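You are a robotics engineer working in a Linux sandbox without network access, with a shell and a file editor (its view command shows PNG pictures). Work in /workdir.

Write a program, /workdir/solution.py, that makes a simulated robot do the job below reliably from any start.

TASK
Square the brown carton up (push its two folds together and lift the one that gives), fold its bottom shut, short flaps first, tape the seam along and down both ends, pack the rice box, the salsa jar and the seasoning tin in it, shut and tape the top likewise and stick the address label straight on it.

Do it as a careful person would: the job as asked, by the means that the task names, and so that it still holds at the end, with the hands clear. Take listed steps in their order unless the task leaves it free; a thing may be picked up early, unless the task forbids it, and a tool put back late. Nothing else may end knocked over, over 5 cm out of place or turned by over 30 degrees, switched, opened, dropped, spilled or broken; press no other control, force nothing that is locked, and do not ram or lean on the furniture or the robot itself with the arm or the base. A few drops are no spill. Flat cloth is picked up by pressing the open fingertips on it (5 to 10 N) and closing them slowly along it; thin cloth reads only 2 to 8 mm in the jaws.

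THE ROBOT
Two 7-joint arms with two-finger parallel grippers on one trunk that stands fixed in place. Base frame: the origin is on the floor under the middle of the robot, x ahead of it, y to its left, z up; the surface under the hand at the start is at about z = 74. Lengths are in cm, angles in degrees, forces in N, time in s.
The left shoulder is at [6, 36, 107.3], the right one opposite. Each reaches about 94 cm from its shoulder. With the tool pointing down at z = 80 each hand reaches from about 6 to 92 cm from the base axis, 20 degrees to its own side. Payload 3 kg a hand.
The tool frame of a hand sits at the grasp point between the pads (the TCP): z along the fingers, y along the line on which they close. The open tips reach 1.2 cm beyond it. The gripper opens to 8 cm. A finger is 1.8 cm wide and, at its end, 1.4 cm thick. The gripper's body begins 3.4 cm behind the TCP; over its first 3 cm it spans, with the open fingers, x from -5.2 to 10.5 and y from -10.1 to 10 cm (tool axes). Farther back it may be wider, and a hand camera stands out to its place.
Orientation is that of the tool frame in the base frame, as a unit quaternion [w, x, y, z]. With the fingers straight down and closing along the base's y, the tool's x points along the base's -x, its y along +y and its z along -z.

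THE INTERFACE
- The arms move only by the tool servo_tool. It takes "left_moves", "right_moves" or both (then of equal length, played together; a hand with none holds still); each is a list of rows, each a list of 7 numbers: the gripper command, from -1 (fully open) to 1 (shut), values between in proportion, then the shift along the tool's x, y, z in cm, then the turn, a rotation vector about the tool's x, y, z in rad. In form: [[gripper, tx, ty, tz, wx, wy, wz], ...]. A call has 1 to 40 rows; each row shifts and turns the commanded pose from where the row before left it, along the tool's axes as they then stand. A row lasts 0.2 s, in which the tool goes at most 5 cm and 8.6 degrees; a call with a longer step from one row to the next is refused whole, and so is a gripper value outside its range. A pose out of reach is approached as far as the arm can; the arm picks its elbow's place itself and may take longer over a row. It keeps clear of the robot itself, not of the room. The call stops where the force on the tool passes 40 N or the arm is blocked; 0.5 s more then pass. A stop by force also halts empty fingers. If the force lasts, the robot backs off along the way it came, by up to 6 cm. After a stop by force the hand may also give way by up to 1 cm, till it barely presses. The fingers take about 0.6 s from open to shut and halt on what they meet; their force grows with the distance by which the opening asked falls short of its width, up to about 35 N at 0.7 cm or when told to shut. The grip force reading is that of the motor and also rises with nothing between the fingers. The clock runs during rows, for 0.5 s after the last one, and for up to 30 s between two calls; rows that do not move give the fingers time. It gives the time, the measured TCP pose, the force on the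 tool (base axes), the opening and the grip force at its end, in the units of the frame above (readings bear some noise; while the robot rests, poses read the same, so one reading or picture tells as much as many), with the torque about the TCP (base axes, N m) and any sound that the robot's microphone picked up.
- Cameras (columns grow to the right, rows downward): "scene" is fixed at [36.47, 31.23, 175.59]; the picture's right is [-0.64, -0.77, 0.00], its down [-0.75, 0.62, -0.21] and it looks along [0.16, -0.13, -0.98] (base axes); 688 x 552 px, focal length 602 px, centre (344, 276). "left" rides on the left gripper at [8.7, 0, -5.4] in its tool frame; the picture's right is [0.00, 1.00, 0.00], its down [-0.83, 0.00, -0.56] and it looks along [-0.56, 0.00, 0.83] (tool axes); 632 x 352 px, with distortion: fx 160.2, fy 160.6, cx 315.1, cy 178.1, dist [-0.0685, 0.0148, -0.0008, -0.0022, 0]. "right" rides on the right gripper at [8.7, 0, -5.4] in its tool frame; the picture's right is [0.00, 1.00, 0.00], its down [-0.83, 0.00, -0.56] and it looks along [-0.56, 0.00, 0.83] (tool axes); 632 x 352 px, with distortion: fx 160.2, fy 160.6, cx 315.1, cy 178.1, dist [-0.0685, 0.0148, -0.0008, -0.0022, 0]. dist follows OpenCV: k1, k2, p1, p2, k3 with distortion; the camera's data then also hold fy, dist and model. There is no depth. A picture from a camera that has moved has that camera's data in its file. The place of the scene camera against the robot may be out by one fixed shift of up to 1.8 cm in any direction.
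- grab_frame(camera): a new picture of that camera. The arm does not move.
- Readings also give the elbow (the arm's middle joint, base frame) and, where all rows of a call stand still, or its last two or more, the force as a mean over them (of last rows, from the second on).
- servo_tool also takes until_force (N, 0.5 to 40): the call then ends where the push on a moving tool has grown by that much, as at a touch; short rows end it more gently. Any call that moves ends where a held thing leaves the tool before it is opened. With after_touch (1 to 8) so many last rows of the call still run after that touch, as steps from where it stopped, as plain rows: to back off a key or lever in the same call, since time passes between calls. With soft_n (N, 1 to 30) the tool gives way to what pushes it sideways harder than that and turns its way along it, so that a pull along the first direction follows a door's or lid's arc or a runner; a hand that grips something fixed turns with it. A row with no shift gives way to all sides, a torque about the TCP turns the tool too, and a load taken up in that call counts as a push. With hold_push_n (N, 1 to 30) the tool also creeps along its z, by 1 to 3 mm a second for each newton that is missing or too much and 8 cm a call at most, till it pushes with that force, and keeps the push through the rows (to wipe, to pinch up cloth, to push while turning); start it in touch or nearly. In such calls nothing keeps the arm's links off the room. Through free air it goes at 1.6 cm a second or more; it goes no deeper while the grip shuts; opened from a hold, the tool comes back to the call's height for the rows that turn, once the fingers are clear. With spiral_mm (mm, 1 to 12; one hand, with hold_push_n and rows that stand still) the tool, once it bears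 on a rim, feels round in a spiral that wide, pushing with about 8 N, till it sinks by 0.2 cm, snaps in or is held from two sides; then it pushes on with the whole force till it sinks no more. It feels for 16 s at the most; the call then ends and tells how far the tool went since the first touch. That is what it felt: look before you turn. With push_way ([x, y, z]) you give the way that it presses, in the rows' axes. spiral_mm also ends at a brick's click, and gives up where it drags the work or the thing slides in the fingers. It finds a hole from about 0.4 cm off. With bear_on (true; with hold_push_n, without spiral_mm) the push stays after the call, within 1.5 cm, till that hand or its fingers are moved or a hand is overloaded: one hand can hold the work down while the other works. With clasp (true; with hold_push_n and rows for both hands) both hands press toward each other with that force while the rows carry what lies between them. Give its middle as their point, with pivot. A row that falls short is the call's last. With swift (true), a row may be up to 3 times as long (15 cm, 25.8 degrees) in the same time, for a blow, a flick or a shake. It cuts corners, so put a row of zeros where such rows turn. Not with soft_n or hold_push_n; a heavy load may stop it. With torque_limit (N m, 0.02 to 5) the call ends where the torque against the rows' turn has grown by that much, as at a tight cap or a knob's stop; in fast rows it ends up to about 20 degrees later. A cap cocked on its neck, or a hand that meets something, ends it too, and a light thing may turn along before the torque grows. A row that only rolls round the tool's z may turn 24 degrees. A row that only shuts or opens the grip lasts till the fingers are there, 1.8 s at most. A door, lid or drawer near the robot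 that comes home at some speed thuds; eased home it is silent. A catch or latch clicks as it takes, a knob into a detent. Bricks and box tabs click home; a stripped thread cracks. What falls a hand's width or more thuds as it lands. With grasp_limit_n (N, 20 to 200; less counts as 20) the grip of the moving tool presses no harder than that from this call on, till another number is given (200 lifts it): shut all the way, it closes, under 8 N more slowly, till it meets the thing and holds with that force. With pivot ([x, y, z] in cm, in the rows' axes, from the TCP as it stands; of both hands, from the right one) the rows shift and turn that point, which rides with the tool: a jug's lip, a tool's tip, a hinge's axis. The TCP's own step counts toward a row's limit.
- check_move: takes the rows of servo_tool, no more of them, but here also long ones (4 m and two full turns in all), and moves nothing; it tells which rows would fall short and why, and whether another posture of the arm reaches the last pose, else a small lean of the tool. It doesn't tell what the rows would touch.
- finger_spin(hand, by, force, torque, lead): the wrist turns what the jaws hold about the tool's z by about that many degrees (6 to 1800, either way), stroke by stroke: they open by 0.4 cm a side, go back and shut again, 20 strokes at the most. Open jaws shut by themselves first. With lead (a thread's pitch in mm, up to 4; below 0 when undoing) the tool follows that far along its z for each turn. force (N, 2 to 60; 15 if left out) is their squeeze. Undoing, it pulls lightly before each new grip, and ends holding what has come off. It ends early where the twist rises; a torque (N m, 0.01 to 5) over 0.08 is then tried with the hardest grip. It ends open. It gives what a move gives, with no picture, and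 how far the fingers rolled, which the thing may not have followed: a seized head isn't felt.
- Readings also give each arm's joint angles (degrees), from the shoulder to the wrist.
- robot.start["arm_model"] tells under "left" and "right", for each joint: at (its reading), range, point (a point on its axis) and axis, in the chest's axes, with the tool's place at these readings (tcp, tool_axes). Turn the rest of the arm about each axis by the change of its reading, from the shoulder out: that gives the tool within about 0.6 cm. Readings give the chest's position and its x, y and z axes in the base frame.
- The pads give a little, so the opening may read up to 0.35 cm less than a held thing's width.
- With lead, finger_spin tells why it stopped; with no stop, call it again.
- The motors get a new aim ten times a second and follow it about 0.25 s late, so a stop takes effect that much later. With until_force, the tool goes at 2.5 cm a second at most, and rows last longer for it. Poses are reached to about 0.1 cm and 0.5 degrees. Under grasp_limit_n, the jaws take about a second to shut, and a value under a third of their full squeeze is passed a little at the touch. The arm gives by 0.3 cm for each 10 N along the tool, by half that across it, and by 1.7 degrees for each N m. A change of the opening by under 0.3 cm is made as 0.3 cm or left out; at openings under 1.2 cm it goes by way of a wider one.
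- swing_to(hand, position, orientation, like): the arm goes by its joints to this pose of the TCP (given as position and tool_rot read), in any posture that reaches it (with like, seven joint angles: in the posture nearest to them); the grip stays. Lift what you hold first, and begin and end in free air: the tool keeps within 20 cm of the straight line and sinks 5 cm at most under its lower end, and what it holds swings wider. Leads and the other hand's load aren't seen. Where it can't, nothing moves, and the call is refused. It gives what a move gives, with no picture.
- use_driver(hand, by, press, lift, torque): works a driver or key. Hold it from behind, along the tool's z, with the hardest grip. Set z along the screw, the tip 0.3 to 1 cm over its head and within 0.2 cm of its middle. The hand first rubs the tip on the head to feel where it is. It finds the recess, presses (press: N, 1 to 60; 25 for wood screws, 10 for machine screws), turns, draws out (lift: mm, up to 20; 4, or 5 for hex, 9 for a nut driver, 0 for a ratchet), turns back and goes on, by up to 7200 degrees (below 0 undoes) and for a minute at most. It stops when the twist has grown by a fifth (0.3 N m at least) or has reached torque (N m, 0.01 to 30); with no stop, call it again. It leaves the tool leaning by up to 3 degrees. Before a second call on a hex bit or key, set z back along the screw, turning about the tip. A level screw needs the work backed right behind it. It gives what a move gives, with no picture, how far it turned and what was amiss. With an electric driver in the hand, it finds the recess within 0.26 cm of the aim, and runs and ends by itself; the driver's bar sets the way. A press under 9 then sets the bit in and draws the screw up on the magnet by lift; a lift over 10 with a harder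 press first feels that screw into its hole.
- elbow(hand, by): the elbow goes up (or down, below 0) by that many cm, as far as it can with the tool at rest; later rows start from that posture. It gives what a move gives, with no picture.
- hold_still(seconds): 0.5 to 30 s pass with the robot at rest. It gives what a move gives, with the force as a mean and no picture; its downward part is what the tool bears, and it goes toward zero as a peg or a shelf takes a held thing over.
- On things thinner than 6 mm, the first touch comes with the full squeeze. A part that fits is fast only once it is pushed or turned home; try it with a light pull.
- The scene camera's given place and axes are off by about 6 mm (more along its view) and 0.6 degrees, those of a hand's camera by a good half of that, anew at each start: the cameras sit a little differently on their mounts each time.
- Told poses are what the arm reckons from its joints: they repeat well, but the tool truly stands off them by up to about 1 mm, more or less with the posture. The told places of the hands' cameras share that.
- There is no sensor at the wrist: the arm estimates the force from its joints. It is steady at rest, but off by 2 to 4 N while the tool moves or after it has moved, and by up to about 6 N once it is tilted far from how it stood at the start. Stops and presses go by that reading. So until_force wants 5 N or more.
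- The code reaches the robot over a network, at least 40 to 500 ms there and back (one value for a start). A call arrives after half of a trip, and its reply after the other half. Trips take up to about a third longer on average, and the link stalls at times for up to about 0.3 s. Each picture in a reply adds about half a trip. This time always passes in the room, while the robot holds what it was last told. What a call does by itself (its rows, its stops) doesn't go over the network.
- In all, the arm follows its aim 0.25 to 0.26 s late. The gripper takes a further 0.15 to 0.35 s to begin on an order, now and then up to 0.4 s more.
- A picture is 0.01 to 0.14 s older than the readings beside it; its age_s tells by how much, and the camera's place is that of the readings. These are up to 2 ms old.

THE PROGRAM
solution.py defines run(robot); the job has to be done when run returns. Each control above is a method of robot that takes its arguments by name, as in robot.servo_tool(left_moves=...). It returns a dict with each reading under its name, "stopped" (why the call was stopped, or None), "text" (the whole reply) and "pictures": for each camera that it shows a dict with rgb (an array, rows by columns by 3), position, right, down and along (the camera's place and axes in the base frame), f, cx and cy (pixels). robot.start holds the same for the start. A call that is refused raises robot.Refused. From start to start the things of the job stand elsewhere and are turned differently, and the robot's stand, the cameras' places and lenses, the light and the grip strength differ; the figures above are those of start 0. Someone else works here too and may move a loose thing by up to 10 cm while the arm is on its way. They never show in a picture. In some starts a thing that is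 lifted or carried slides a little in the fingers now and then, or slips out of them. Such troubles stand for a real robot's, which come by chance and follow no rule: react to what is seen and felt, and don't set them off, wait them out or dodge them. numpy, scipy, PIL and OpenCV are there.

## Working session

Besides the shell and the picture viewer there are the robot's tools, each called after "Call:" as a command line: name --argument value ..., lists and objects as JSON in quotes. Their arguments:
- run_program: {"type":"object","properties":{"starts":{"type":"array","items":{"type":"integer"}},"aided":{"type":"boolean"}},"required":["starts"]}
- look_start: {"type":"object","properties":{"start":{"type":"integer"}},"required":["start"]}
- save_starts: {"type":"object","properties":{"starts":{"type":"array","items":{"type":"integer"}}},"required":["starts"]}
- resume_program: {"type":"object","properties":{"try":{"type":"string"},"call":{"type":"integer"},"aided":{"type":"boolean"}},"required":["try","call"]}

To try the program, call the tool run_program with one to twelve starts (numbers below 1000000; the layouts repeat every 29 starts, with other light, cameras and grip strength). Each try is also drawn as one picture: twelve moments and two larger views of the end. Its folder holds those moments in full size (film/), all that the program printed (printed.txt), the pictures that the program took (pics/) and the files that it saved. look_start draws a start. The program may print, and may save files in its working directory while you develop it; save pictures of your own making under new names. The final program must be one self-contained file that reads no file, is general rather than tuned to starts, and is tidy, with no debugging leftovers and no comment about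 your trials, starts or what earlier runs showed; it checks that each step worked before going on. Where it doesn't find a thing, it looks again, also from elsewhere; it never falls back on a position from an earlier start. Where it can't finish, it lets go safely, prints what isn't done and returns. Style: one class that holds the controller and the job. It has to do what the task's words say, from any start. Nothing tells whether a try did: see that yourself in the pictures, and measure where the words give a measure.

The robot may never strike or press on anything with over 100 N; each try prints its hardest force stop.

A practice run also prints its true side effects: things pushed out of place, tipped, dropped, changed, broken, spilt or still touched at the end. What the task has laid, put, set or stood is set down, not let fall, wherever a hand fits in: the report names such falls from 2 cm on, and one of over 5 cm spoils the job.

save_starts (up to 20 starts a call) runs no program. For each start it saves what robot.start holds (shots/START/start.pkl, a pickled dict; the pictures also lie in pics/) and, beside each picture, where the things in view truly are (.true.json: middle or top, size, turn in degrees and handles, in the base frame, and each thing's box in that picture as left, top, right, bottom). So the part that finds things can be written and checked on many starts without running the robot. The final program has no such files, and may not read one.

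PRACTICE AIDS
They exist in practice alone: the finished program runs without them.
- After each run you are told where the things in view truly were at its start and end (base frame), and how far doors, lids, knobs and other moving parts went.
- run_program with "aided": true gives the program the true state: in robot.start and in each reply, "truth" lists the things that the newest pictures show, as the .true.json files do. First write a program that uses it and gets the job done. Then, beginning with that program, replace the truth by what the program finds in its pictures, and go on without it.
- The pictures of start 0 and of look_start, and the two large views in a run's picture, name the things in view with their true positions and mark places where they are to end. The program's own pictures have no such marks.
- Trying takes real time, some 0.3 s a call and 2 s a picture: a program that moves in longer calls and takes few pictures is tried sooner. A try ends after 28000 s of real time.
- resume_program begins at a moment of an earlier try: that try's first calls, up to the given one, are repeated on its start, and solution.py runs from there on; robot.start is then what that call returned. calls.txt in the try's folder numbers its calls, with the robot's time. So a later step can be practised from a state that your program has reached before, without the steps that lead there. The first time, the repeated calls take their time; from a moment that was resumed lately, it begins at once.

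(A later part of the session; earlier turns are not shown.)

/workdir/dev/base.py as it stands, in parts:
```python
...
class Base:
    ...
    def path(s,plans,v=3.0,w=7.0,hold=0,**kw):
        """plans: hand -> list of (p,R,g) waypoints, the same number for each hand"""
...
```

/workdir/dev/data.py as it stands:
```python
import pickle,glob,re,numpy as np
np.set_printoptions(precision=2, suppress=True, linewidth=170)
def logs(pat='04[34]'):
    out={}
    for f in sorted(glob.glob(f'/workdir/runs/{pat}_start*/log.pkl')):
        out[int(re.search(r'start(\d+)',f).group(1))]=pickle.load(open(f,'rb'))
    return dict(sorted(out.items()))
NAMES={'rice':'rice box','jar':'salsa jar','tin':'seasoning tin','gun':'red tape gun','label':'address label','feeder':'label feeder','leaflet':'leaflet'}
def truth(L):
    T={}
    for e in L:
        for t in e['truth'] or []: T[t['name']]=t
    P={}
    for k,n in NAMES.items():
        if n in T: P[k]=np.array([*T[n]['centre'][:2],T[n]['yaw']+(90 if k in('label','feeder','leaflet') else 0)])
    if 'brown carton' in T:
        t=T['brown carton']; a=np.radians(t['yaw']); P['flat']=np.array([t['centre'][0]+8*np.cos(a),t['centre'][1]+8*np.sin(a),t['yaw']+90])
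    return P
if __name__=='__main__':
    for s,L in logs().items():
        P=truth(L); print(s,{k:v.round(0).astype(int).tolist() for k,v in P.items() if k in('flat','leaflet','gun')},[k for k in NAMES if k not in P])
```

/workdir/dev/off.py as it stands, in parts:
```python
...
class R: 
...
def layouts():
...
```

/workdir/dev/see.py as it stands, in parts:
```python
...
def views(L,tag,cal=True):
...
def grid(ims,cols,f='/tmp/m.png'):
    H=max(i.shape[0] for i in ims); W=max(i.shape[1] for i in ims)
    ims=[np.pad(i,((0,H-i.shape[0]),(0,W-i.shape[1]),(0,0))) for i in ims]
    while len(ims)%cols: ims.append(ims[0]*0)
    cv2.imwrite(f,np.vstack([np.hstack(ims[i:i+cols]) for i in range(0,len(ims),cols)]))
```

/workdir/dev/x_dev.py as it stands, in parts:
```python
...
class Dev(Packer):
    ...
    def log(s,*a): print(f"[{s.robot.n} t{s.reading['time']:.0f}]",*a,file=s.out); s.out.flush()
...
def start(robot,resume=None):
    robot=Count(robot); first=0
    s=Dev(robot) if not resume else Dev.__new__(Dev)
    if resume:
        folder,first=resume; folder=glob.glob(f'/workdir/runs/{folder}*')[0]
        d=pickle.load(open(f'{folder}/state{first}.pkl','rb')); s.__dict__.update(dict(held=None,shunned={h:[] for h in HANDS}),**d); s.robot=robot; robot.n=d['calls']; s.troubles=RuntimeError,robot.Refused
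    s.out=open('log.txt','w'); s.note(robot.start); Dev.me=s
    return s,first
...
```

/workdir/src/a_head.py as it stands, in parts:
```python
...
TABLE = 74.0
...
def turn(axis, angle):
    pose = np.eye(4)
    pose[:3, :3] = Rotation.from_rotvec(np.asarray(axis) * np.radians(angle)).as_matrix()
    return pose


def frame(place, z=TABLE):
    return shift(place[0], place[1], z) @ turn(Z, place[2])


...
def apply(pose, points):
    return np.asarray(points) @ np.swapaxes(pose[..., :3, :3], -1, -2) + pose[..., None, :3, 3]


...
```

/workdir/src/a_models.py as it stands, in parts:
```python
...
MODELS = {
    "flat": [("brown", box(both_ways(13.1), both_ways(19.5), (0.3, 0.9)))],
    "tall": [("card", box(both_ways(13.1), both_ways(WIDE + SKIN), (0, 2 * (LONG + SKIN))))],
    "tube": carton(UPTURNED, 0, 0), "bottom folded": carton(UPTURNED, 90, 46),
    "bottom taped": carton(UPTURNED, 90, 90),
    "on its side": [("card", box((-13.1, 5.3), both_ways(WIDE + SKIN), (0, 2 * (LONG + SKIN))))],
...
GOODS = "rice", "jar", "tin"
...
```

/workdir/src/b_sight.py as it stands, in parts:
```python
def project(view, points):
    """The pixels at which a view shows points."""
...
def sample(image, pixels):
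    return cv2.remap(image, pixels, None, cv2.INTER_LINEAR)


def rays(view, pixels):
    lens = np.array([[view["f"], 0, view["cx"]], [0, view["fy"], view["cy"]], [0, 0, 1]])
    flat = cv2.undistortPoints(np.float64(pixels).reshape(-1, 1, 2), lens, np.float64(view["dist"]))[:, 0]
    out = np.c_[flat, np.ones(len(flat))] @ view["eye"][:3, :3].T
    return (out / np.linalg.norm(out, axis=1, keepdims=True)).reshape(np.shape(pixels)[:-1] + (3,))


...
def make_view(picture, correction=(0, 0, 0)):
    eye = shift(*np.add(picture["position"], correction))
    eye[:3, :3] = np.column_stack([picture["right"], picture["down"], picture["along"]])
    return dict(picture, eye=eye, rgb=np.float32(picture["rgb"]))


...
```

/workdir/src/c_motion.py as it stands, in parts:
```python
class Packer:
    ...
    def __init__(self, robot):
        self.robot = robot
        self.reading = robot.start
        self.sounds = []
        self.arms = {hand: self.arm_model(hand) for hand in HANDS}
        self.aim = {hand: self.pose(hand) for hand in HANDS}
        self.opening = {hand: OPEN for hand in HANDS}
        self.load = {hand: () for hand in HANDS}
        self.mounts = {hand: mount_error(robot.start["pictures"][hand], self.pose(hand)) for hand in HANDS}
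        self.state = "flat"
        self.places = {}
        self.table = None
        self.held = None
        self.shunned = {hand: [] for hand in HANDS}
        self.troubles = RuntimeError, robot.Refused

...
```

```bash
cd /workdir; dev/lg 058_start0 8 | grep -v ' mv ' | head -70; cat dev/off.py dev/t_plan.py dev/vw.py dev/last.py
```

```text
[279 t525] STEP 8 pack the rice
[279 t525] chose ['left', ([-1. , 0. , 0. , 1.2, 0. , 6.6]), (4.0)] 0s
[285 t534] see rice [39.5 56.7 18.5] 0.94 moved [-0.1 -0.2 -0.8] err [0.0, -0.01] 0.5
[287 t535] see rice [39.4 56.7 17.7] 0.94 moved [-0.1 -0.3 -1.6] err [-0.06, -0.03] -0.3
[293 t550] swing left [-70. 63. 117. 127. -60. 90. -201.] off 0.0
[304 t570] swing left [-128. 41. 137. 137. -22. 86. 32.] off 4.0
[308 t572] see spread [47.8 16.2 5.1] 0.87 moved [-0.1 -0.1 0.] [47.2, 24.3, 79.2] yaw 6.0 tilt 90 baB90 baT-18 baW90 frB90 frT-19 leB90 leT-41 leW90 riB90 riT-40 riW90
[308 t572] STEP 9 pack the jar
[308 t572] chose ['right', ([-1. , 0. , 0. , 0. , 0. , 6.4]), (5.4)] 0s
[311 t577] swing right [23. -29. 16. 139. 8. 69. 34.] off 0.0
[315 t580] see jar [36. -9.8 0.] 0.70 moved [-0.1 -0.2 0.] err [-0.02, 0.03] 0.0
[317 t582] see jar [36. -9.8 0.] 0.74 moved [-0.2 -0.2 0.] err [-0.03, 0.03] 0.0
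[323 t593] swing right [-56. -48. 81. 103. 49. 96. 103.] off 2.0
[337 t611] see spread [47.8 16.2 5.1] 0.87 moved [0.1 0. 0.] [47.2, 24.3, 79.2] yaw 6.0 tilt 90 baB90 baT-18 baW90 frB90 frT-19 leB90 leT-41 leW90 riB90 riT-40 riW90
[337 t611] STEP 10 pack the tin
[337 t611] chose ['left', ([-1. , 0. , 0. , 0. , 0. , 6.8]), (3.4)] 0s
[342 t620] swing left [-80. -50. 49. 138. 36. 82. 38.] off 4.0
[346 t624] see tin [43.1 47.4 85.6] 0.68 moved [-0. -0.3 -1.7] err [0.01, -0.06] -0.4
[348 t625] see tin [43.1 47.4 84.] 0.55 moved [0. -0.3 -3.3] err [0.05, -0.07] -2.0
[364 t652] swing right [-10. 2. 46. 108. 3. 80. 26.] off 1.0
[368 t654] see spread [47.8 16.3 4.7] 0.85 moved [0. 0. -0.4] [47.2, 24.3, 79.2] yaw 6.0 tilt 90 baB90 baT-18 baW90 frB90 frT-19 leB90 leT-41 leW90 riB90 riT-40 riW90
[368 t654] STEP 11 fold its top
[368 t654] TROUBLE RuntimeError('it is out of reach') ['perform', 'approach', 'enter']
 l [42.1 35.5 112] F[1.1 -3.1 -1.1] q[-53 -41 43 137 24 87 -15.] | r [48.6 -3.9 112] F[-0.8 -1.1 1.5] q[-10 2 46 108 3 79 26.] gap 15.8 9 10
[371 t660] swing left [-3. -29. 3. 138. 3. 80. 8.] off 0.0
[372 t663] swing right [24. 1. 11. 108. 4. 80. 25.] off 18.0
[376 t664] see spread [47.8 16.2 5.] 0.85 moved [0. -0. 0.3] [47.2, 24.3, 79.2] yaw 6.0 tilt 90 baB90 baT-18 baW90 frB90 frT-19 leB90 leT-41 leW90 riB90 riT-40 riW90
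[376 t664] merits top folded=0.47 spread=0.85
[376 t664] NOT DONE
[376 t664] TROUBLE RuntimeError('it is out of reach') ['perform', 'approach', 'enter']
 l [42.1 35.6 112] F[-0.7 -0.6 -0.7] q[-3 -29 3 138 3 80 8.] | r [48.7 -3.9 112] F[-1.3 -0.8 0.7] q[24 1 12 108 4 80 25.] gap 18.8 15 27
[379 t670] swing left [47. -38. -39. 138. -19. 84. 30.] off 4.0
[380 t672] swing right [64. 1. -29. 108. 5. 80. 24.] off 12.0
[384 t673] see spread [47.8 16.2 5.3] 0.85 moved [0. 0. 0.3] [47.2, 24.3, 79.2] yaw 6.0 tilt 90 baB90 baT-18 baW90 frB90 frT-19 leB90 leT-41 leW90 riB90 riT-40 riW90
[384 t673] merits top folded=0.47 spread=0.85
[384 t673] NOT DONE
[385 t678] swing left [117. -36. -86. 109. -34. 66. -45.] off 1.0
[400 t710] see top folded [47.6 15.7 12.7] 0.86 moved [-0.2 -0.5 7.5] [46.0, 23.6, 79.2] yaw 12.0 tilt 90 baB90 baT49 baW90 frB90 frT42 leB90 leT87 leW90 riB90 riT87 riW90
[400 t710] merits top folded=0.86 spread=0.23
[400 t710] STEP 12 tape its top
[400 t710] chose ['right', ([-1. , 0. , 0. , -4. , -1.7, 2.6]), 2.2] 0s
[406 t718] see gun [50.6 -17.4 9.5] 0.73 moved [0.2 -0.1 0.] err [0.24, 0.1] 0.5
[408 t719] see gun [50.5 -17.3 9.3] 0.70 moved [0.1 0. -0.1] err [0.14, 0.18] 0.3
[414 t732] swing left [-22. -77. 61. 156. 48. 51. 15.] off 1.0
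[427 t752] >> heard: rip 
[427 t752] felt [-1.4 -0.3 0.] [3.5 2. 0.2]
[428 t754] >> heard: rip 
[434 t762] >> heard: rip 
[434 t762] felt [0. 0. -1.] [-0.8 1.8 7.7]
[435 t766] >> heard: rip, rip, rip 
[437 t775] >> heard: rip, rip 
[440 t783] >> heard: rip 
[446 t791] >> heard: rip 
[447 t792] felt [1.2 0.3 0.] [-4.6 -0.3 0.8]
[448 t794] >> heard: rip, snap, rip 
[449 t797] >> heard: snap 
[465 t820] see top taped [47.7 15.7 11.8] 0.92 moved [0. -0. -1.] [46.0, 23.6, 79.2] yaw 12.0 tilt 90 baB90 baT90 baW90 frB90 frT90 leB90 leT90 leW90 riB90 riT90 riW90
[465 t820] tape? [-10. 10.6] True
[468 t828] swing left [7. -37. 30. 141. 18. 72. 83.] off 0.0
[472 t831] tape? [-11.8 8.6] True
[479 t842] tape? [11.8 8.6] True
[479 t842] STEP 13 lay the label on it
[479 t842] chose ['left', 45, 1] 0s
[484 t848] swing left [37. -63. -64. 153. -70. 34. -68.] off 2.0
[488 t851] see label [57. 53.1 0.1] 0.64 moved [-0.1 0. 0.] err [-0.02, 0.08] 0.1
[503 t885] see top taped [47.7 15.6 12.1] 0.66 moved [0. -0. 0.4] [46.0, 23.6, 79.2] yaw 12.0 tilt 90 baB90 baT90 baW90 frB90 frT90 leB90 leT90 leW90 riB90 riT90 riW90
[503 t885] stuck label [46.8 19.7 12.1] 0.80 ([46.9, 19.6, 84.5], -78.0, 0, [84.5, 84.5]) [46.8, 19.7, 84.3]
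[503 t885] STEP 14 press the label down
[507 t888] see top taped [47.6 15.7 12.1] 0.66 moved [-0. 0.1 -0.] [46.0, 23.6, 79.2] yaw 12.0 tilt 90 baB90 baT90 baW90 frB90 frT90 leB90 leT90 leW90 riB90 riT90 riW90
[507 t888] stuck label [46.8 19.7 12.1] 0.80 ([46.9, 19.6, 84.5], -78.0, 0, [84.5, 84.5]) [46.8, 19.7, 84.3]
import sys,glob; sys.path.insert(0,'/workdir/dev')
from data import *
exec(''.join(open(f).read() for f in sorted(glob.glob('/workdir/src/*.py'))))
from lay import things
class R: 
    class Refused(Exception): pass
    def __init__(s,i): s.start=pickle.load(open(f'/workdir/shots/{i}/start.pkl','rb'))
def layouts():
    D=logs(); out={}
    REL={'back wall':(0,-8),'back bottom flap':(-9.1,-8),'left bottom flap':(-8.8,11.5),'left wall':(0,11.5),'front bottom flap':(-9.1,8),'back top flap':(9.1,-8)}
    for i in range(29):
        T=things(i); P=truth([dict(truth=list(T.values()))]+D.get(i,[]))
        if 'flat' not in P:
            yaw=T['brown carton inside']['yaw']+90
            n=[n for n in REL if 'brown carton '+n in T][0]
            P['flat']=np.array([*(np.array(T['brown carton '+n]['centre'][:2])-apply(turn(Z,yaw),[(*REL[n],0)])[0,:2]),yaw])
        f=P['flat']; a=f[2] if abs(f[2])<45 else 0
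        P.setdefault('leaflet',np.array([f[0]+(41.4 if f[2]==0 else 34)*cos(a),f[1]+34*sin(a),a]) if i!=15 else np.array([83,-56,-38.]))
        P.setdefault('gun',np.array([P['jar'][0]+17,P['jar'][1]-12,5.]))
        P.pop('feeder',None)
        out[i]=P
    return out
import sys,time; sys.path.insert(0,'/workdir/dev')
from off import *
from multiprocessing import Pool
LAY=layouts()
class Done(Exception): pass
class P(Packer):
    def __init__(s,i):
        super().__init__(R(i)); s.log=[]; s.places={('carton' if k=='flat' else k):v.copy() for k,v in LAY[i].items()}
        pts=[apply(frame(p),q) for n,p in s.places.items() for _,q in MODELS['flat' if n=='carton' else n]]
        s.table=ConvexHull(np.concatenate(pts)[:,:2]).equations
    def carry(s,script,end): s.places['carton']=np.array(end)
    def inspect(s,*a): pass
    def perform(s,*a): pass
    def park(s,*a): raise Done
    def choose(s,o):
        t=time.time()
        try: c=super().choose(o)
        except RuntimeError: s.log.append(f'NONE {time.time()-t:.0f}s'); raise
        s.log.append((' '.join(str(x.round(0).astype(int)) if isinstance(x,np.ndarray) and x.ndim==1 else '' if isinstance(x,np.ndarray) else str(x) for x in c) if isinstance(c,tuple) else str(c.round(0).astype(int)))+f' {time.time()-t:.0f}s'); return c
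def job(i):
    s=P(i)
    for st,f in(('flat',s.square),('tall',s.upturn),('bottom taped',s.turn_over),('on its side',s.turn_over)):
        s.state=st
        try: f()
        except RuntimeError:
            if st=='flat' and abs(s.places['carton'][2])>45: s.places['carton'][2]=0
    s.state='spread'
    for n in GOODS:
        try: s.pack(n)
        except (Done,RuntimeError): del s.places[n]
    return i,LAY[i]['flat'].round(0).astype(int),' | '.join(s.log)
if __name__=='__main__':
    for r in Pool(2).imap(job,[int(a) for a in sys.argv[1:]] or range(29)): print(*r,flush=True)
import sys,glob,pickle; sys.path.insert(0,'/workdir/dev')
from see import *
def load(run,n):
    d=pickle.load(open(f'/workdir/runs/{run}/v{n:03d}.pkl','rb')); v=d['view']; v['rgb']=np.float32(v['rgb']); v['seen']=np.float32(v['seen']); return d
def pair(run,n): return [load(run,k)['view'] for k in (n-1,n)]
def raw(v,gain=120): return np.uint8(np.clip(v['rgb'][:,:,::-1]*gain,0,255))
from vw import *
run,k=sys.argv[1],int(sys.argv[2])
ns=sorted(int(f[-7:-4]) for f in glob.glob(f'runs/{run}/v*.pkl'))[-k:] if len(sys.argv)<4 else [int(a) for a in sys.argv[2:]]
grid([cv2.resize(raw(load(run,n)['view'],150)[0:310,130:500],None,fx=1.2,fy=1.2) for n in ns],3)
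```

```bash
cd /workdir; dev/py dev/last.py 058_start9 343 345 347; cat dev/see.py | head -40
```

```text
import sys; sys.path.insert(0,'/workdir/dev')
from data import *
for f in ('a_head','a_models','b_sight'): exec(open(f'/workdir/src/{f}.py').read())
def views(L,tag,cal=True):
    out=[]
    for e in L:
        if e['tag']==tag and e['cam']!='scene':
            h=e['cam']; T=e['pose'][h]
            f=[x for x in L if x['cam']==h][0]
            if 'err' not in f: f['err']=mount_error(f['pic'],f['pose'][h])
            out.append(prepare_view(make_view(e['pic'],T[:3,:3]@f['err']*cal),np.r_[e['balls']['left'],e['balls']['right']]))
    return out
def overlay(view,name,place,half=10,S=16,ev=None,z=None):
    model=MODELS[name]; z=z or TABLE+max(p[:,2].max() for _,p in model)
    c=np.concatenate(outlines(view,model,place,z)); c=(c.min(0)+c.max(0))/2
    xs,ys=np.meshgrid(c[0]+np.arange(-half,half,1/S),c[1]+np.arange(-half,half,1/S))
    px=project(view,np.dstack([xs,ys,np.full_like(xs,z)])); rgb=sample(view['rgb'],px); seen=sample(view['seen'],px)
    im=np.uint8(np.clip(rgb[:,:,::-1]*120*(.6+.4*seen[...,None]),0,255))
    if ev: im=np.uint8(127+127*evidence(rgb,ev)*seen)[...,None].repeat(3,2)
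    im=np.ascontiguousarray(im)
    for o in outlines(view,model,place,z): cv2.polylines(im,[cv2.convexHull(np.int32((o-c+half)*S*16))],True,(255,255,0),1,shift=4)
    return im[::-1]
def grid(ims,cols,f='/tmp/m.png'):
    H=max(i.shape[0] for i in ims); W=max(i.shape[1] for i in ims)
    ims=[np.pad(i,((0,H-i.shape[0]),(0,W-i.shape[1]),(0,0))) for i in ims]
    while len(ims)%cols: ims.append(ims[0]*0)
    cv2.imwrite(f,np.vstack([np.hstack(ims[i:i+cols]) for i in range(0,len(ims),cols)]))
```

View /tmp/m.png

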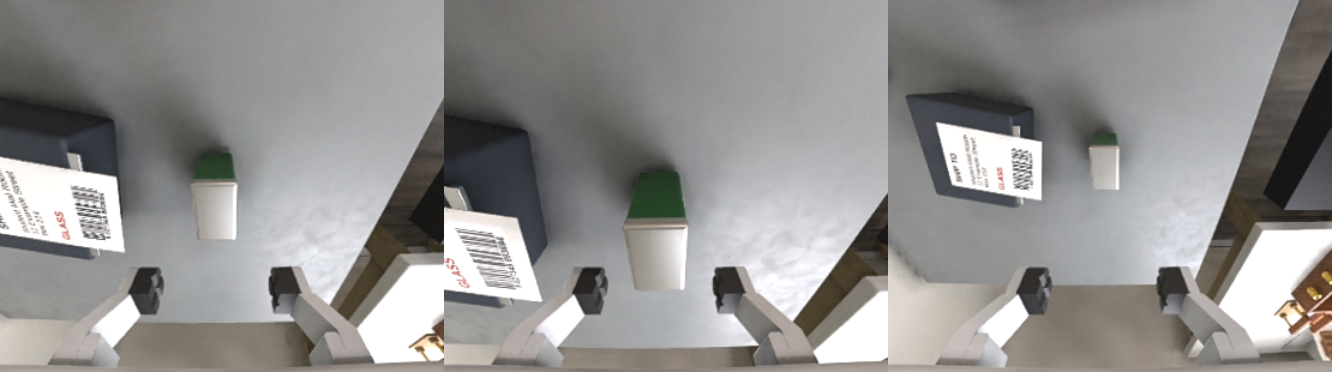

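```bash
cd /workdir; cat dev/lay.py | head -40; cat dev/data.py; ls dev; (time T=560 dev/py dev/t_plan.py 0 1 2 3 4 5 6 7 8 9 10 11) 2>&1 | cut -c1-260
```

```text
import sys; sys.path.insert(0,'/workdir/dev')
from base import *
import glob
def things(i):
    T={}
    for f in glob.glob(f'/workdir/shots/{i}/pics/*.true.json'):
        for t in json.load(open(f))['things']: T[t['name']]=t
    return T
if __name__=='__main__':
    S=2.2; tiles=[]
    for i in range(29):
        T=things(i); im=np.full((int(90*S),int(140*S),3),255,np.uint8)
        P=lambda p:(int((75-p[1])*S),int((105-p[0])*S))
        def box(c,l,w,yaw,col,th=1):
            e=rot(Z,yaw)@X; n=rot(Z,yaw)@Y
            cv2.polylines(im,[np.array([P(np.array(c)+e*a*l/2+n*b*w/2) for a,b in((1,1),(1,-1),(-1,-1),(-1,1))])],True,col,th)
        for x in(30,50,70,90): cv2.line(im,P((x,75)),P((x,-65)),(235,235,235))
        for y in(-36,0,36): cv2.line(im,P((15,y)),P((105,y)),(235,235,235))
        row=[]
        for n,t in T.items():
            if n=='brown carton':
                e=rot(Z,t['yaw'])@X; c=np.array(t['centre'])+e*8; box(c,39,26.2,t['yaw'],(30,90,160),2)
                bf=T.get('brown carton front bottom flap')
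                if bf: cv2.circle(im,P(bf['centre']),3,(0,0,0),-1)
                row.append(('C',c[:2].round(0).tolist(),t['yaw']+90))
            elif 'carton' in n: continue
            elif 'size' in t and 'centre' in t:
                col={'rice':(0,200,230),'sals':(0,0,255),'seas':(0,160,0),'red ':(255,0,255),'addr':(150,150,150),'labe':(0,0,0)}.get(n[:4],(255,0,0))
                box(t['centre'],t['size'][0],t['size'][1],t['yaw'],col,1+(n[:4] in('rice','sals','seas')))
                if 'handles' in t: cv2.circle(im,P(t['handles'][0]),3,col,-1)
        cv2.putText(im,str(i),(3,14),0,0.5,(0,0,0),1); cv2.rectangle(im,(0,0),(im.shape[1]-1,im.shape[0]-1),(0,0,0)); tiles.append(im)
        print(i,row,[n for n in ('rice box','salsa jar','seasoning tin','red tape gun','address label') if n not in T])
    tiles.append(tiles[0]*0)
    cv2.imwrite('/tmp/lay.png',np.vstack([np.hstack(tiles[r*5:r*5+5]) for r in range(6)]))
import pickle,glob,re,numpy as np
np.set_printoptions(precision=2, suppress=True, linewidth=170)
def logs(pat='04[34]'):
    out={}
    for f in sorted(glob.glob(f'/workdir/runs/{pat}_start*/log.pkl')):
        out[int(re.search(r'start(\d+)',f).group(1))]=pickle.load(open(f,'rb'))
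    return dict(sorted(out.items()))
NAMES={'rice':'rice box','jar':'salsa jar','tin':'seasoning tin','gun':'red tape gun','label':'address label','feeder':'label feeder','leaflet':'leaflet'}
def truth(L):
    T={}
    for e in L:
        for t in e['truth'] or []: T[t['name']]=t
    P={}
    for k,n in NAMES.items():
        if n in T: P[k]=np.array([*T[n]['centre'][:2],T[n]['yaw']+(90 if k in('label','feeder','leaflet') else 0)])
    if 'brown carton' in T:
        t=T['brown carton']; a=np.radians(t['yaw']); P['flat']=np.array([t['centre'][0]+8*np.cos(a),t['centre'][1]+8*np.sin(a),t['yaw']+90])
    return P
if __name__=='__main__':
    for s,L in logs().items():
        P=truth(L); print(s,{k:v.round(0).astype(int).tolist() for k,v in P.items() if k in('flat','leaflet','gun')},[k for k in NAMES if k not in P])
__pycache__
base.py
build.py
data.py
diag.py
ex.py
f1.py
go.sh
iktest.py
kin.py
last.py
lay.py
lay2.py
lg
mont.py
off.py
plan.py
py
see.py
shots.py
t_plan.py
t_search.py
t_table.py
vw.py
x_dev.py
x_reach.py
x_survey.py
0 [46 16  0] [46 16  0] 12 None 1s | [48 16  6] 2s | [48 16  6] 2s | [48 16  6] 2s | left  4.0 0s | right  5.4 0s | left  3.4 0s
1 [50 20 80] NONE 91s | NONE 91s | [48 16  6] 2s | [48 16  6] 2s | left  4.0 0s | left  5.4 0s | left  3.4 0s
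2 [68 11 10] [68 11 10] 12 None 1s | [60  8  0] 2s | [ 60   2 -12] 8s | [ 60   2 -12] 2s | left  4.0 0s | right  5.4 0s | left  3.4 0s
3 [72 16  0] [72 16  0] 12 None 1s | [62  6  0] 18s | [ 64   2 -12] 12s | [ 64   2 -12] 9s | left  4.0 0s | NONE 0s | left  3.4 0s
4 [57 12 80] NONE 91s | [50 14  0] 1s | [48 14  0] 7s | [48 14  0] 6s | left  4.0 0s | right  5.4 0s | left  5.6 0s
5 [56 11  0] NONE 91s | NONE 91s | [58  4  6] 5s | [58  4  6] 4s | left  4.0 0s | right  5.4 0s | left  3.4 0s
6 [61 16 79] NONE 91s | [52 12  0] 1s | [48 16  6] 6s | [48 16  6] 1s | left  4.0 0s | right  5.4 0s | left  3.4 0s
7 [66 11  0] [66 11  0] 12 None 1s | [60  6  0] 3s | [ 62   0 -12] 3s | [ 62   0 -12] 2s | left  4.0 0s | right  5.4 0s | left  3.4 0s
8 [42 12  0] NONE 91s | [52 12  0] 2s | [52 12  6] 5s | [52 12  6] 4s | left  4.0 0s | right  5.4 0s | left  3.4 0s
9 [46 12 -6] [46 12 -6] 12 None 1s | [58  6  0] 3s | [56  8  6] 4s | [52 12  6] 3s | left  4.0 0s | right  5.4 0s | left  3.4 0s
10 [43 20 -7] [40 24  6] 0 ('left', 0) 2s | [48 18  6] 1s | [48 16  6] 2s | [48 16  6] 2s | left  4.0 0s | right  5.4 0s | left  3.4 0s
11 [52 11  0] [52 11  0] 12 None 1s | [48 16  6] 2s | [52 12  6] 2s | [52 12  6] 2s | left  4.0 0s | right  5.4 0s | left  3.4 0s

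real	6m40.433s
user	12m58.302s
sys	0m1.145s
```

```bash
cd /workdir; cat > dev/map.py <<'E'
import sys; sys.path.insert(0,'/workdir/dev')
from off import *
LAY=layouts(); S=2.9; tiles=[]
ids=[int(a) for a in sys.argv[1:]] or range(29)
COL=dict(rice=(0,200,230),jar=(0,0,255),tin=(0,160,0),gun=(255,0,255),label=(60,60,60),leaflet=(255,0,0),flat=(30,90,160))
for i in ids:
    im=np.full((int(85*S),int(125*S),3),255,np.uint8)
    P=lambda p:np.stack([(72-p[...,1])*S,(108-p[...,0])*S],-1).astype(np.int32)
    for x in(30,50,70,90): cv2.line(im,tuple(P(np.array([x,75.]))),tuple(P(np.array([x,-65.]))),(225,225,225))
    for y in(-36,0,36): cv2.line(im,tuple(P(np.array([15.,y]))),tuple(P(np.array([110.,y]))),(225,225,225))
    for n,p in LAY[i].items():
        for _,q in MODELS[n]:
            cv2.polylines(im,[cv2.convexHull(P(apply(frame(p),q)))],True,COL[n],2 if n in('flat',)+GOODS else 1)
    f=LAY[i]['flat']; cv2.circle(im,tuple(P(apply(frame(f),[(-11,0,0)])[0])),3,(0,0,0),-1)
    cv2.putText(im,f'{i} {f.round(0).astype(int)}',(3,14),0,0.45,(0,0,0),1); cv2.rectangle(im,(0,0),(im.shape[1]-1,im.shape[0]-1),(0,0,0)); tiles.append(im)
while len(tiles)%5: tiles.append(tiles[0]*0)
cv2.imwrite('/tmp/lay.png',np.vstack([np.hstack(tiles[r:r+5]) for r in range(0,len(tiles),5)]))
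E
dev/py dev/map.py
```

```text
(no output)
```

View /tmp/lay.png

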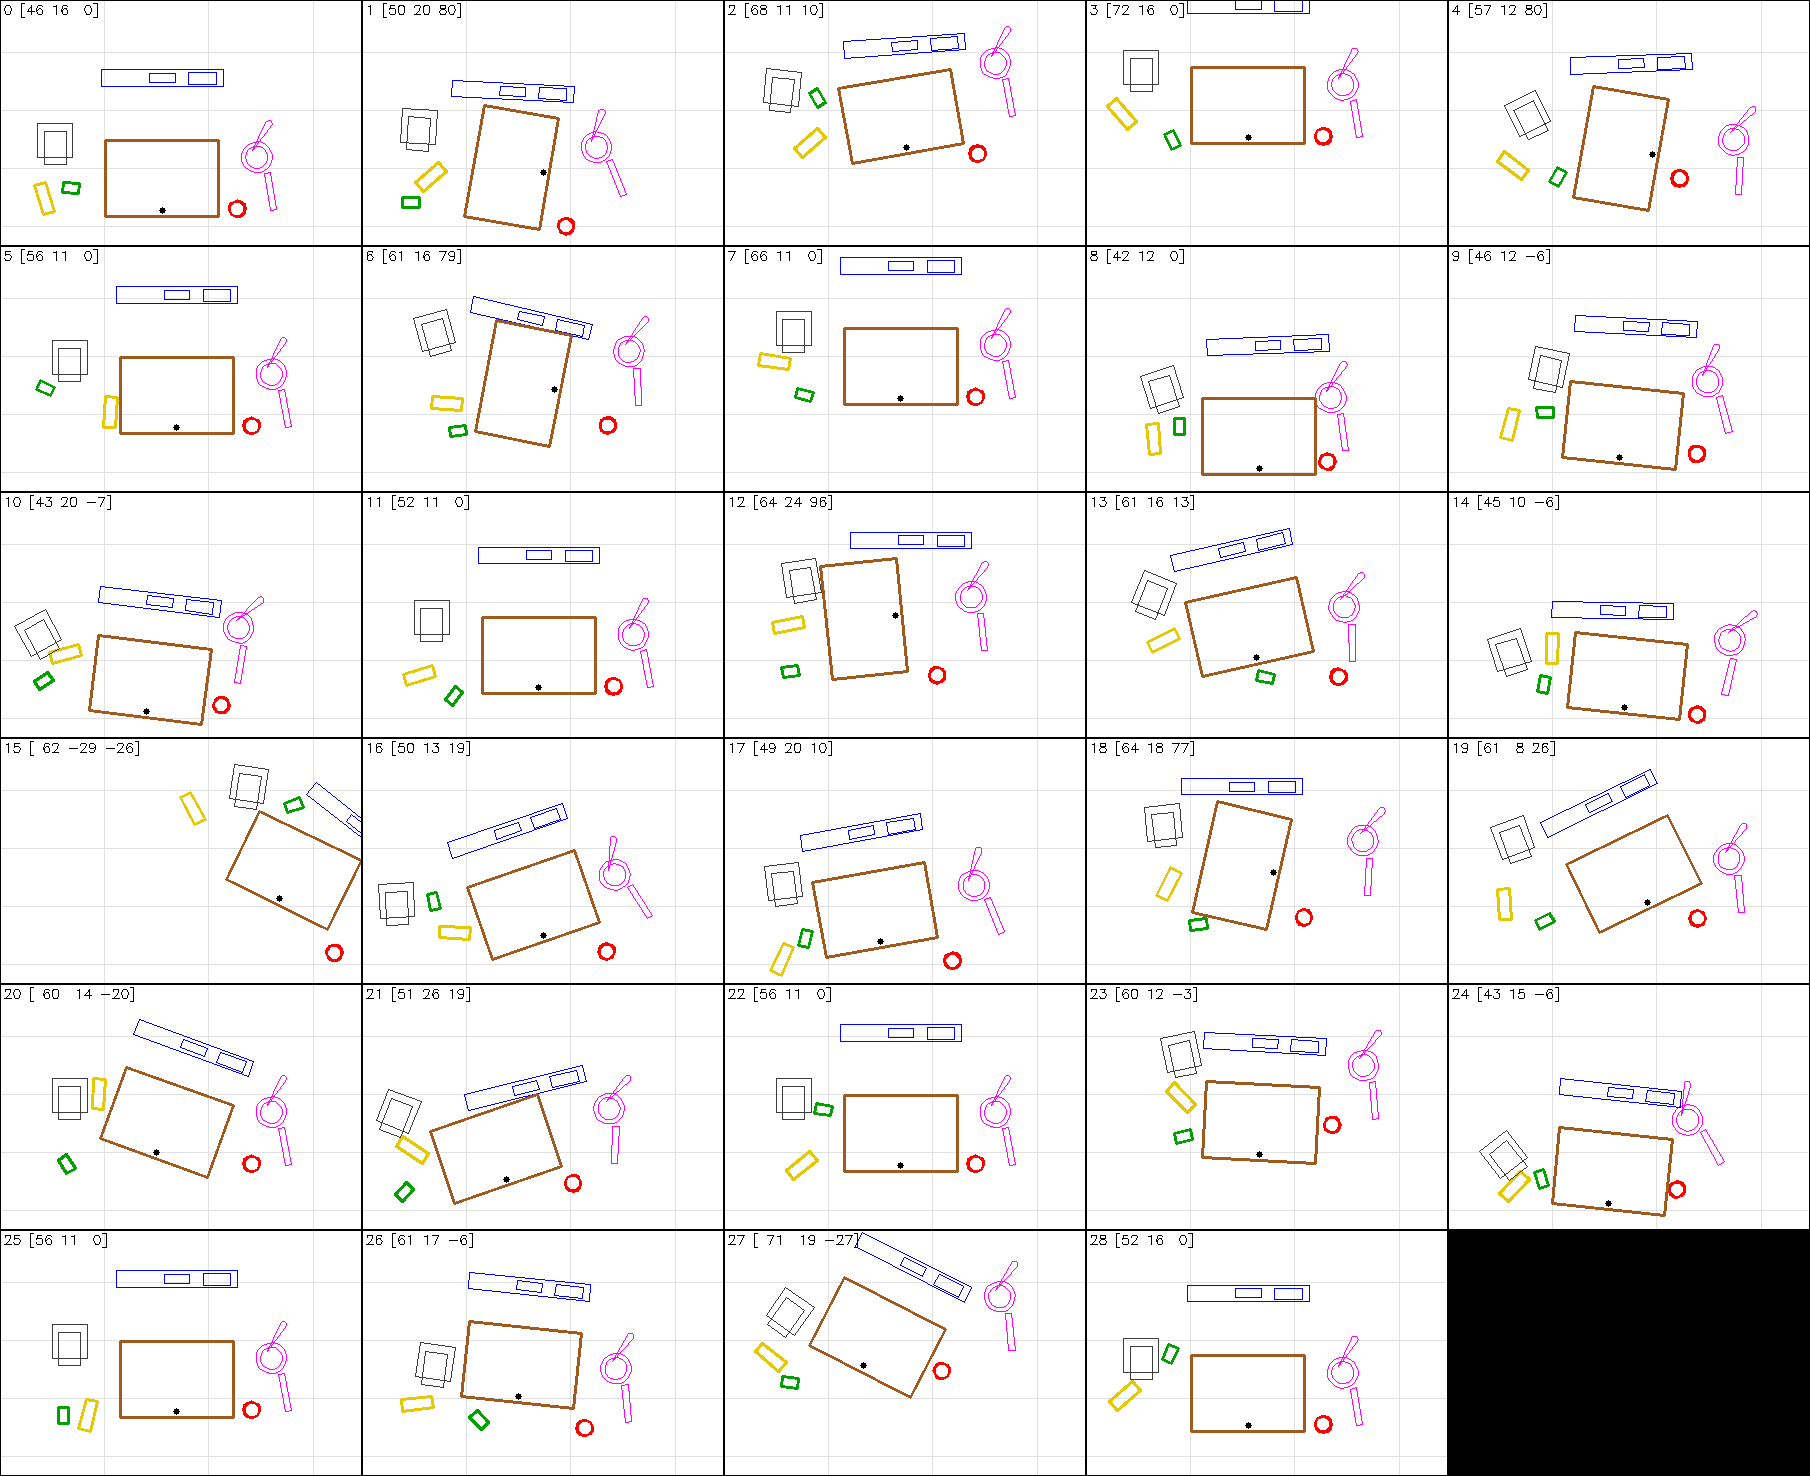

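```bash
cd /workdir; cat dev/t_table.py | head -30; cat > /tmp/sc.py <<'E'
import sys; sys.path.insert(0,'/workdir/dev')
from off import *
from see import grid
ims=[]
for i in range(29):
    p=R(i).start['pictures']['scene']; v=make_view(p); v['dist']=[0]*5; v['fy']=v['f']
    S=2.1
    ys,xs=np.meshgrid(np.arange(85,-75,-1/S),np.arange(110,15,-1/S))
    im=np.uint8(sample(v['rgb'],project(v,np.dstack([xs,ys,np.full_like(xs,74)]))))[:,:,::-1].copy()
    cv2.putText(im,str(i),(3,14),0,0.5,(0,255,255),1); ims.append(im)
grid(ims,5)
E
dev/py /tmp/sc.py
```

```text
import sys; sys.path.insert(0,'/workdir/dev')
from see import *
D=logs(); ims=[]
for i in (0,2,3,7,8,12,13,15,1):
    V=views(D[i],'A'); S=3
    xs,ys=np.meshgrid(np.arange(110,5,-1/S),np.arange(80,-75,-1/S),indexing='ij')
    acc=0; w=0
    for v in V:
        px=project(v,np.dstack([xs,ys,np.full_like(xs,TABLE)])); se=sample(v['seen'],px)/((xs-v['eye'][0,3])**2+(ys-v['eye'][1,3])**2+400)**3
        acc=acc+sample(v['rgb'],px)*se[...,None]; w=w+se
    im=np.ascontiguousarray(np.uint8(np.clip((acc/(w[...,None]+1e-30))[...,::-1]*120,0,255)))
    for x in range(20,110,10): cv2.putText(im,str(x),(0,int((110-x)*S)+4),0,0.35,(0,255,255),1); cv2.line(im,(18,int((110-x)*S)),(40,int((110-x)*S)),(0,255,255))
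    cv2.putText(im,str(i),(60,14),0,0.5,(0,255,0),1); ims.append(im)
grid(ims,3)
```

View /tmp/m.png

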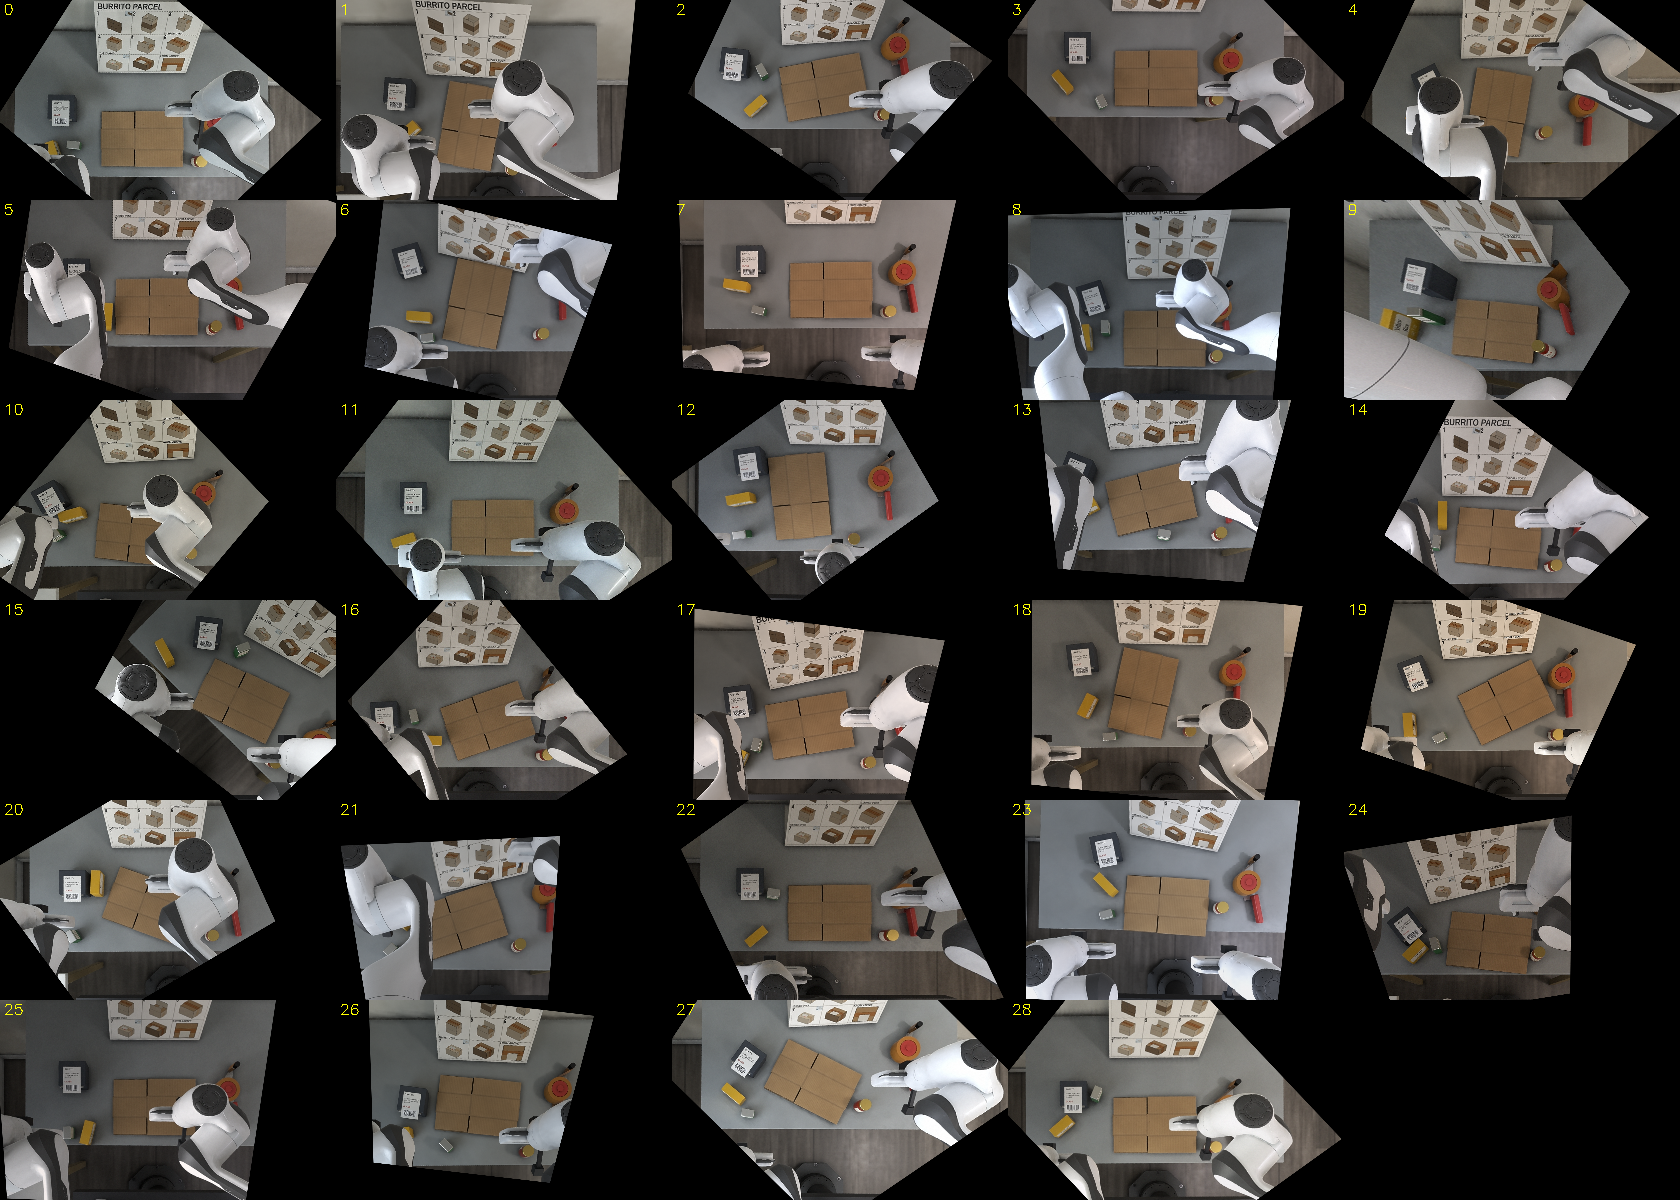

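```bash
cd /workdir; cp -r src /tmp/src_058; cat >> src/b_sight.py <<'E'


def table_edge(views, points, angles):
    """The table's edge beyond the points in one of some directions: (direction, distance), or None."""
    best, found = 0.45, None
    for angle in angles:
        local = apply(turn(Z, -angle), points)
        along, out = np.meshgrid(np.linspace(local[:, 1].min(), local[:, 1].max(), 80), local[:, 0].max() + np.arange(-5, 30, 0.5))
        grid = apply(turn(Z, angle), np.dstack([out, along, np.full_like(out, TABLE)]))
        steps, seen = 0, 0
        for view in views:
            pixels = project(view, grid)
            rgb, shown = np.log(sample(view["rgb"], pixels) + 0.1), sample(view["seen"], pixels) > 0.99
            shown = shown[:-3] & shown[3:]
            grey = (np.ptp(rgb[:-3], axis=-1) < 0.25) & (np.abs(rgb[:-3].mean(-1)) < 0.6)
            steps += (shown * grey * np.minimum(np.abs(rgb[3:] - rgb[:-3]).max(-1) / 0.3, 1) ** 2).sum(1)
            seen += shown.sum(1)
        scores = np.convolve(steps / (seen + 10), np.ones(3) / 3, "same")
        if scores.max() > best:
            best, found = scores.max(), (angle, out[scores.argmax(), 0] + 0.75)
    return found
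E
cat > dev/t_table.py <<'E'
import sys; sys.path.insert(0,'/workdir/dev')
from see import *
from off import layouts
D=logs(); ims=[]; LAY=layouts()
for i in D:
    V=views(D[i],'A'); S=2.2; t=time.time()
    pts=np.concatenate([apply(frame(p),q) for n,p in LAY[i].items() if n!='leaflet' for _,q in MODELS[n]])
    a=180+np.degrees(np.arctan2(*LAY[i]['flat'][1::-1]))
    e=table_edge(V,pts,np.arange(round(a)-50,a+50,1.)); E=[e]
    if e: E+=[table_edge(V,pts,[e[0]+s]) for s in(-90,90)]
    print(i,E,round(time.time()-t,1))
    xs,ys=np.meshgrid(np.arange(110,5,-1/S),np.arange(90,-85,-1/S),indexing='ij')
    acc=0; w=0
    for v in V:
        px=project(v,np.dstack([xs,ys,np.full_like(xs,TABLE)])); se=sample(v['seen'],px)/((xs-v['eye'][0,3])**2+(ys-v['eye'][1,3])**2+400)**3
        acc=acc+sample(v['rgb'],px)*se[...,None]; w=w+se
    im=np.ascontiguousarray(np.uint8(np.clip((acc/(w[...,None]+1e-30))[...,::-1]*120,0,255)))
    for e in E:
        if e:
            for q in apply(turn(Z,e[0]),[(e[1],y,0) for y in range(-120,120,4)]): cv2.circle(im,(int((90-q[1])*S),int((110-q[0])*S)),1,(0,255,255),-1)
    cv2.putText(im,str(i),(6,14),0,0.5,(0,255,0),1); ims.append(im)
grid(ims,4)
E
dev/py dev/t_table.py 2>&1 | sed 's/np.float64//g'
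```

```text
0 [((180.0), (-28.549999999999997)), ((90.0), (76.97445225305879)), ((270.0), (44.246914008971515))] 0.3
1 [((180.0), (-28.560274315152288)), ((90.0), (81.96558066491457)), ((270.0), (39.81121802728072))] 0.3
2 [((180.0), (-47.85206439237037)), ((90.0), (72.16207530099291)), ((270.0), (50.746914008971515))] 0.4
3 [((180.0), (-53.1881457208209)), None, ((270.0), (44.246914008971515))] 0.3
4 [((180.0), (-33.54991971292282)), ((90.0), (70.84646647405239)), ((270.0), (49.43460517086587))] 0.3
5 [((180.0), (-38.55)), ((90.0), (71.80611284866183)), ((270.0), (49.746914008971515))] 0.3
6 [((180.0), (-38.76168955091912)), None, ((270.0), (49.60061981569382))] 0.3
7 [((180.0), (-48.05)), None, ((270.0), (50.246914008971515))] 0.3
8 [((180.0), (-28.449999999999992)), None, ((270.0), (44.938181727069384))] 0.3
9 [((180.0), (-28.74723043081515)), ((90.0), (71.56068140445026)), ((270.0), (50.1886417991677))] 0.3
10 [((180.0), (-28.096238469857134)), None, ((270.0), (45.251938442541324))] 0.3
12 [((180.0), (-38.35164476704844)), ((90.0), (71.48516070385334)), None] 0.3
13 [((181.0), (-38.083421814387805)), ((91.0), (70.7192876096953)), ((271.0), (50.62817444995099))] 0.3
14 [((180.0), (-23.27012539056843)), ((90.0), (71.68298354995798)), ((270.0), (50.36164071504784))] 0.3
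15 [((137.0), (-47.62850578665732)), None, ((227.0), (41.89480656114053))] 0.3
28 [((180.0), (-33.55)), None, ((270.0), (44.746914008971515))] 0.3
```

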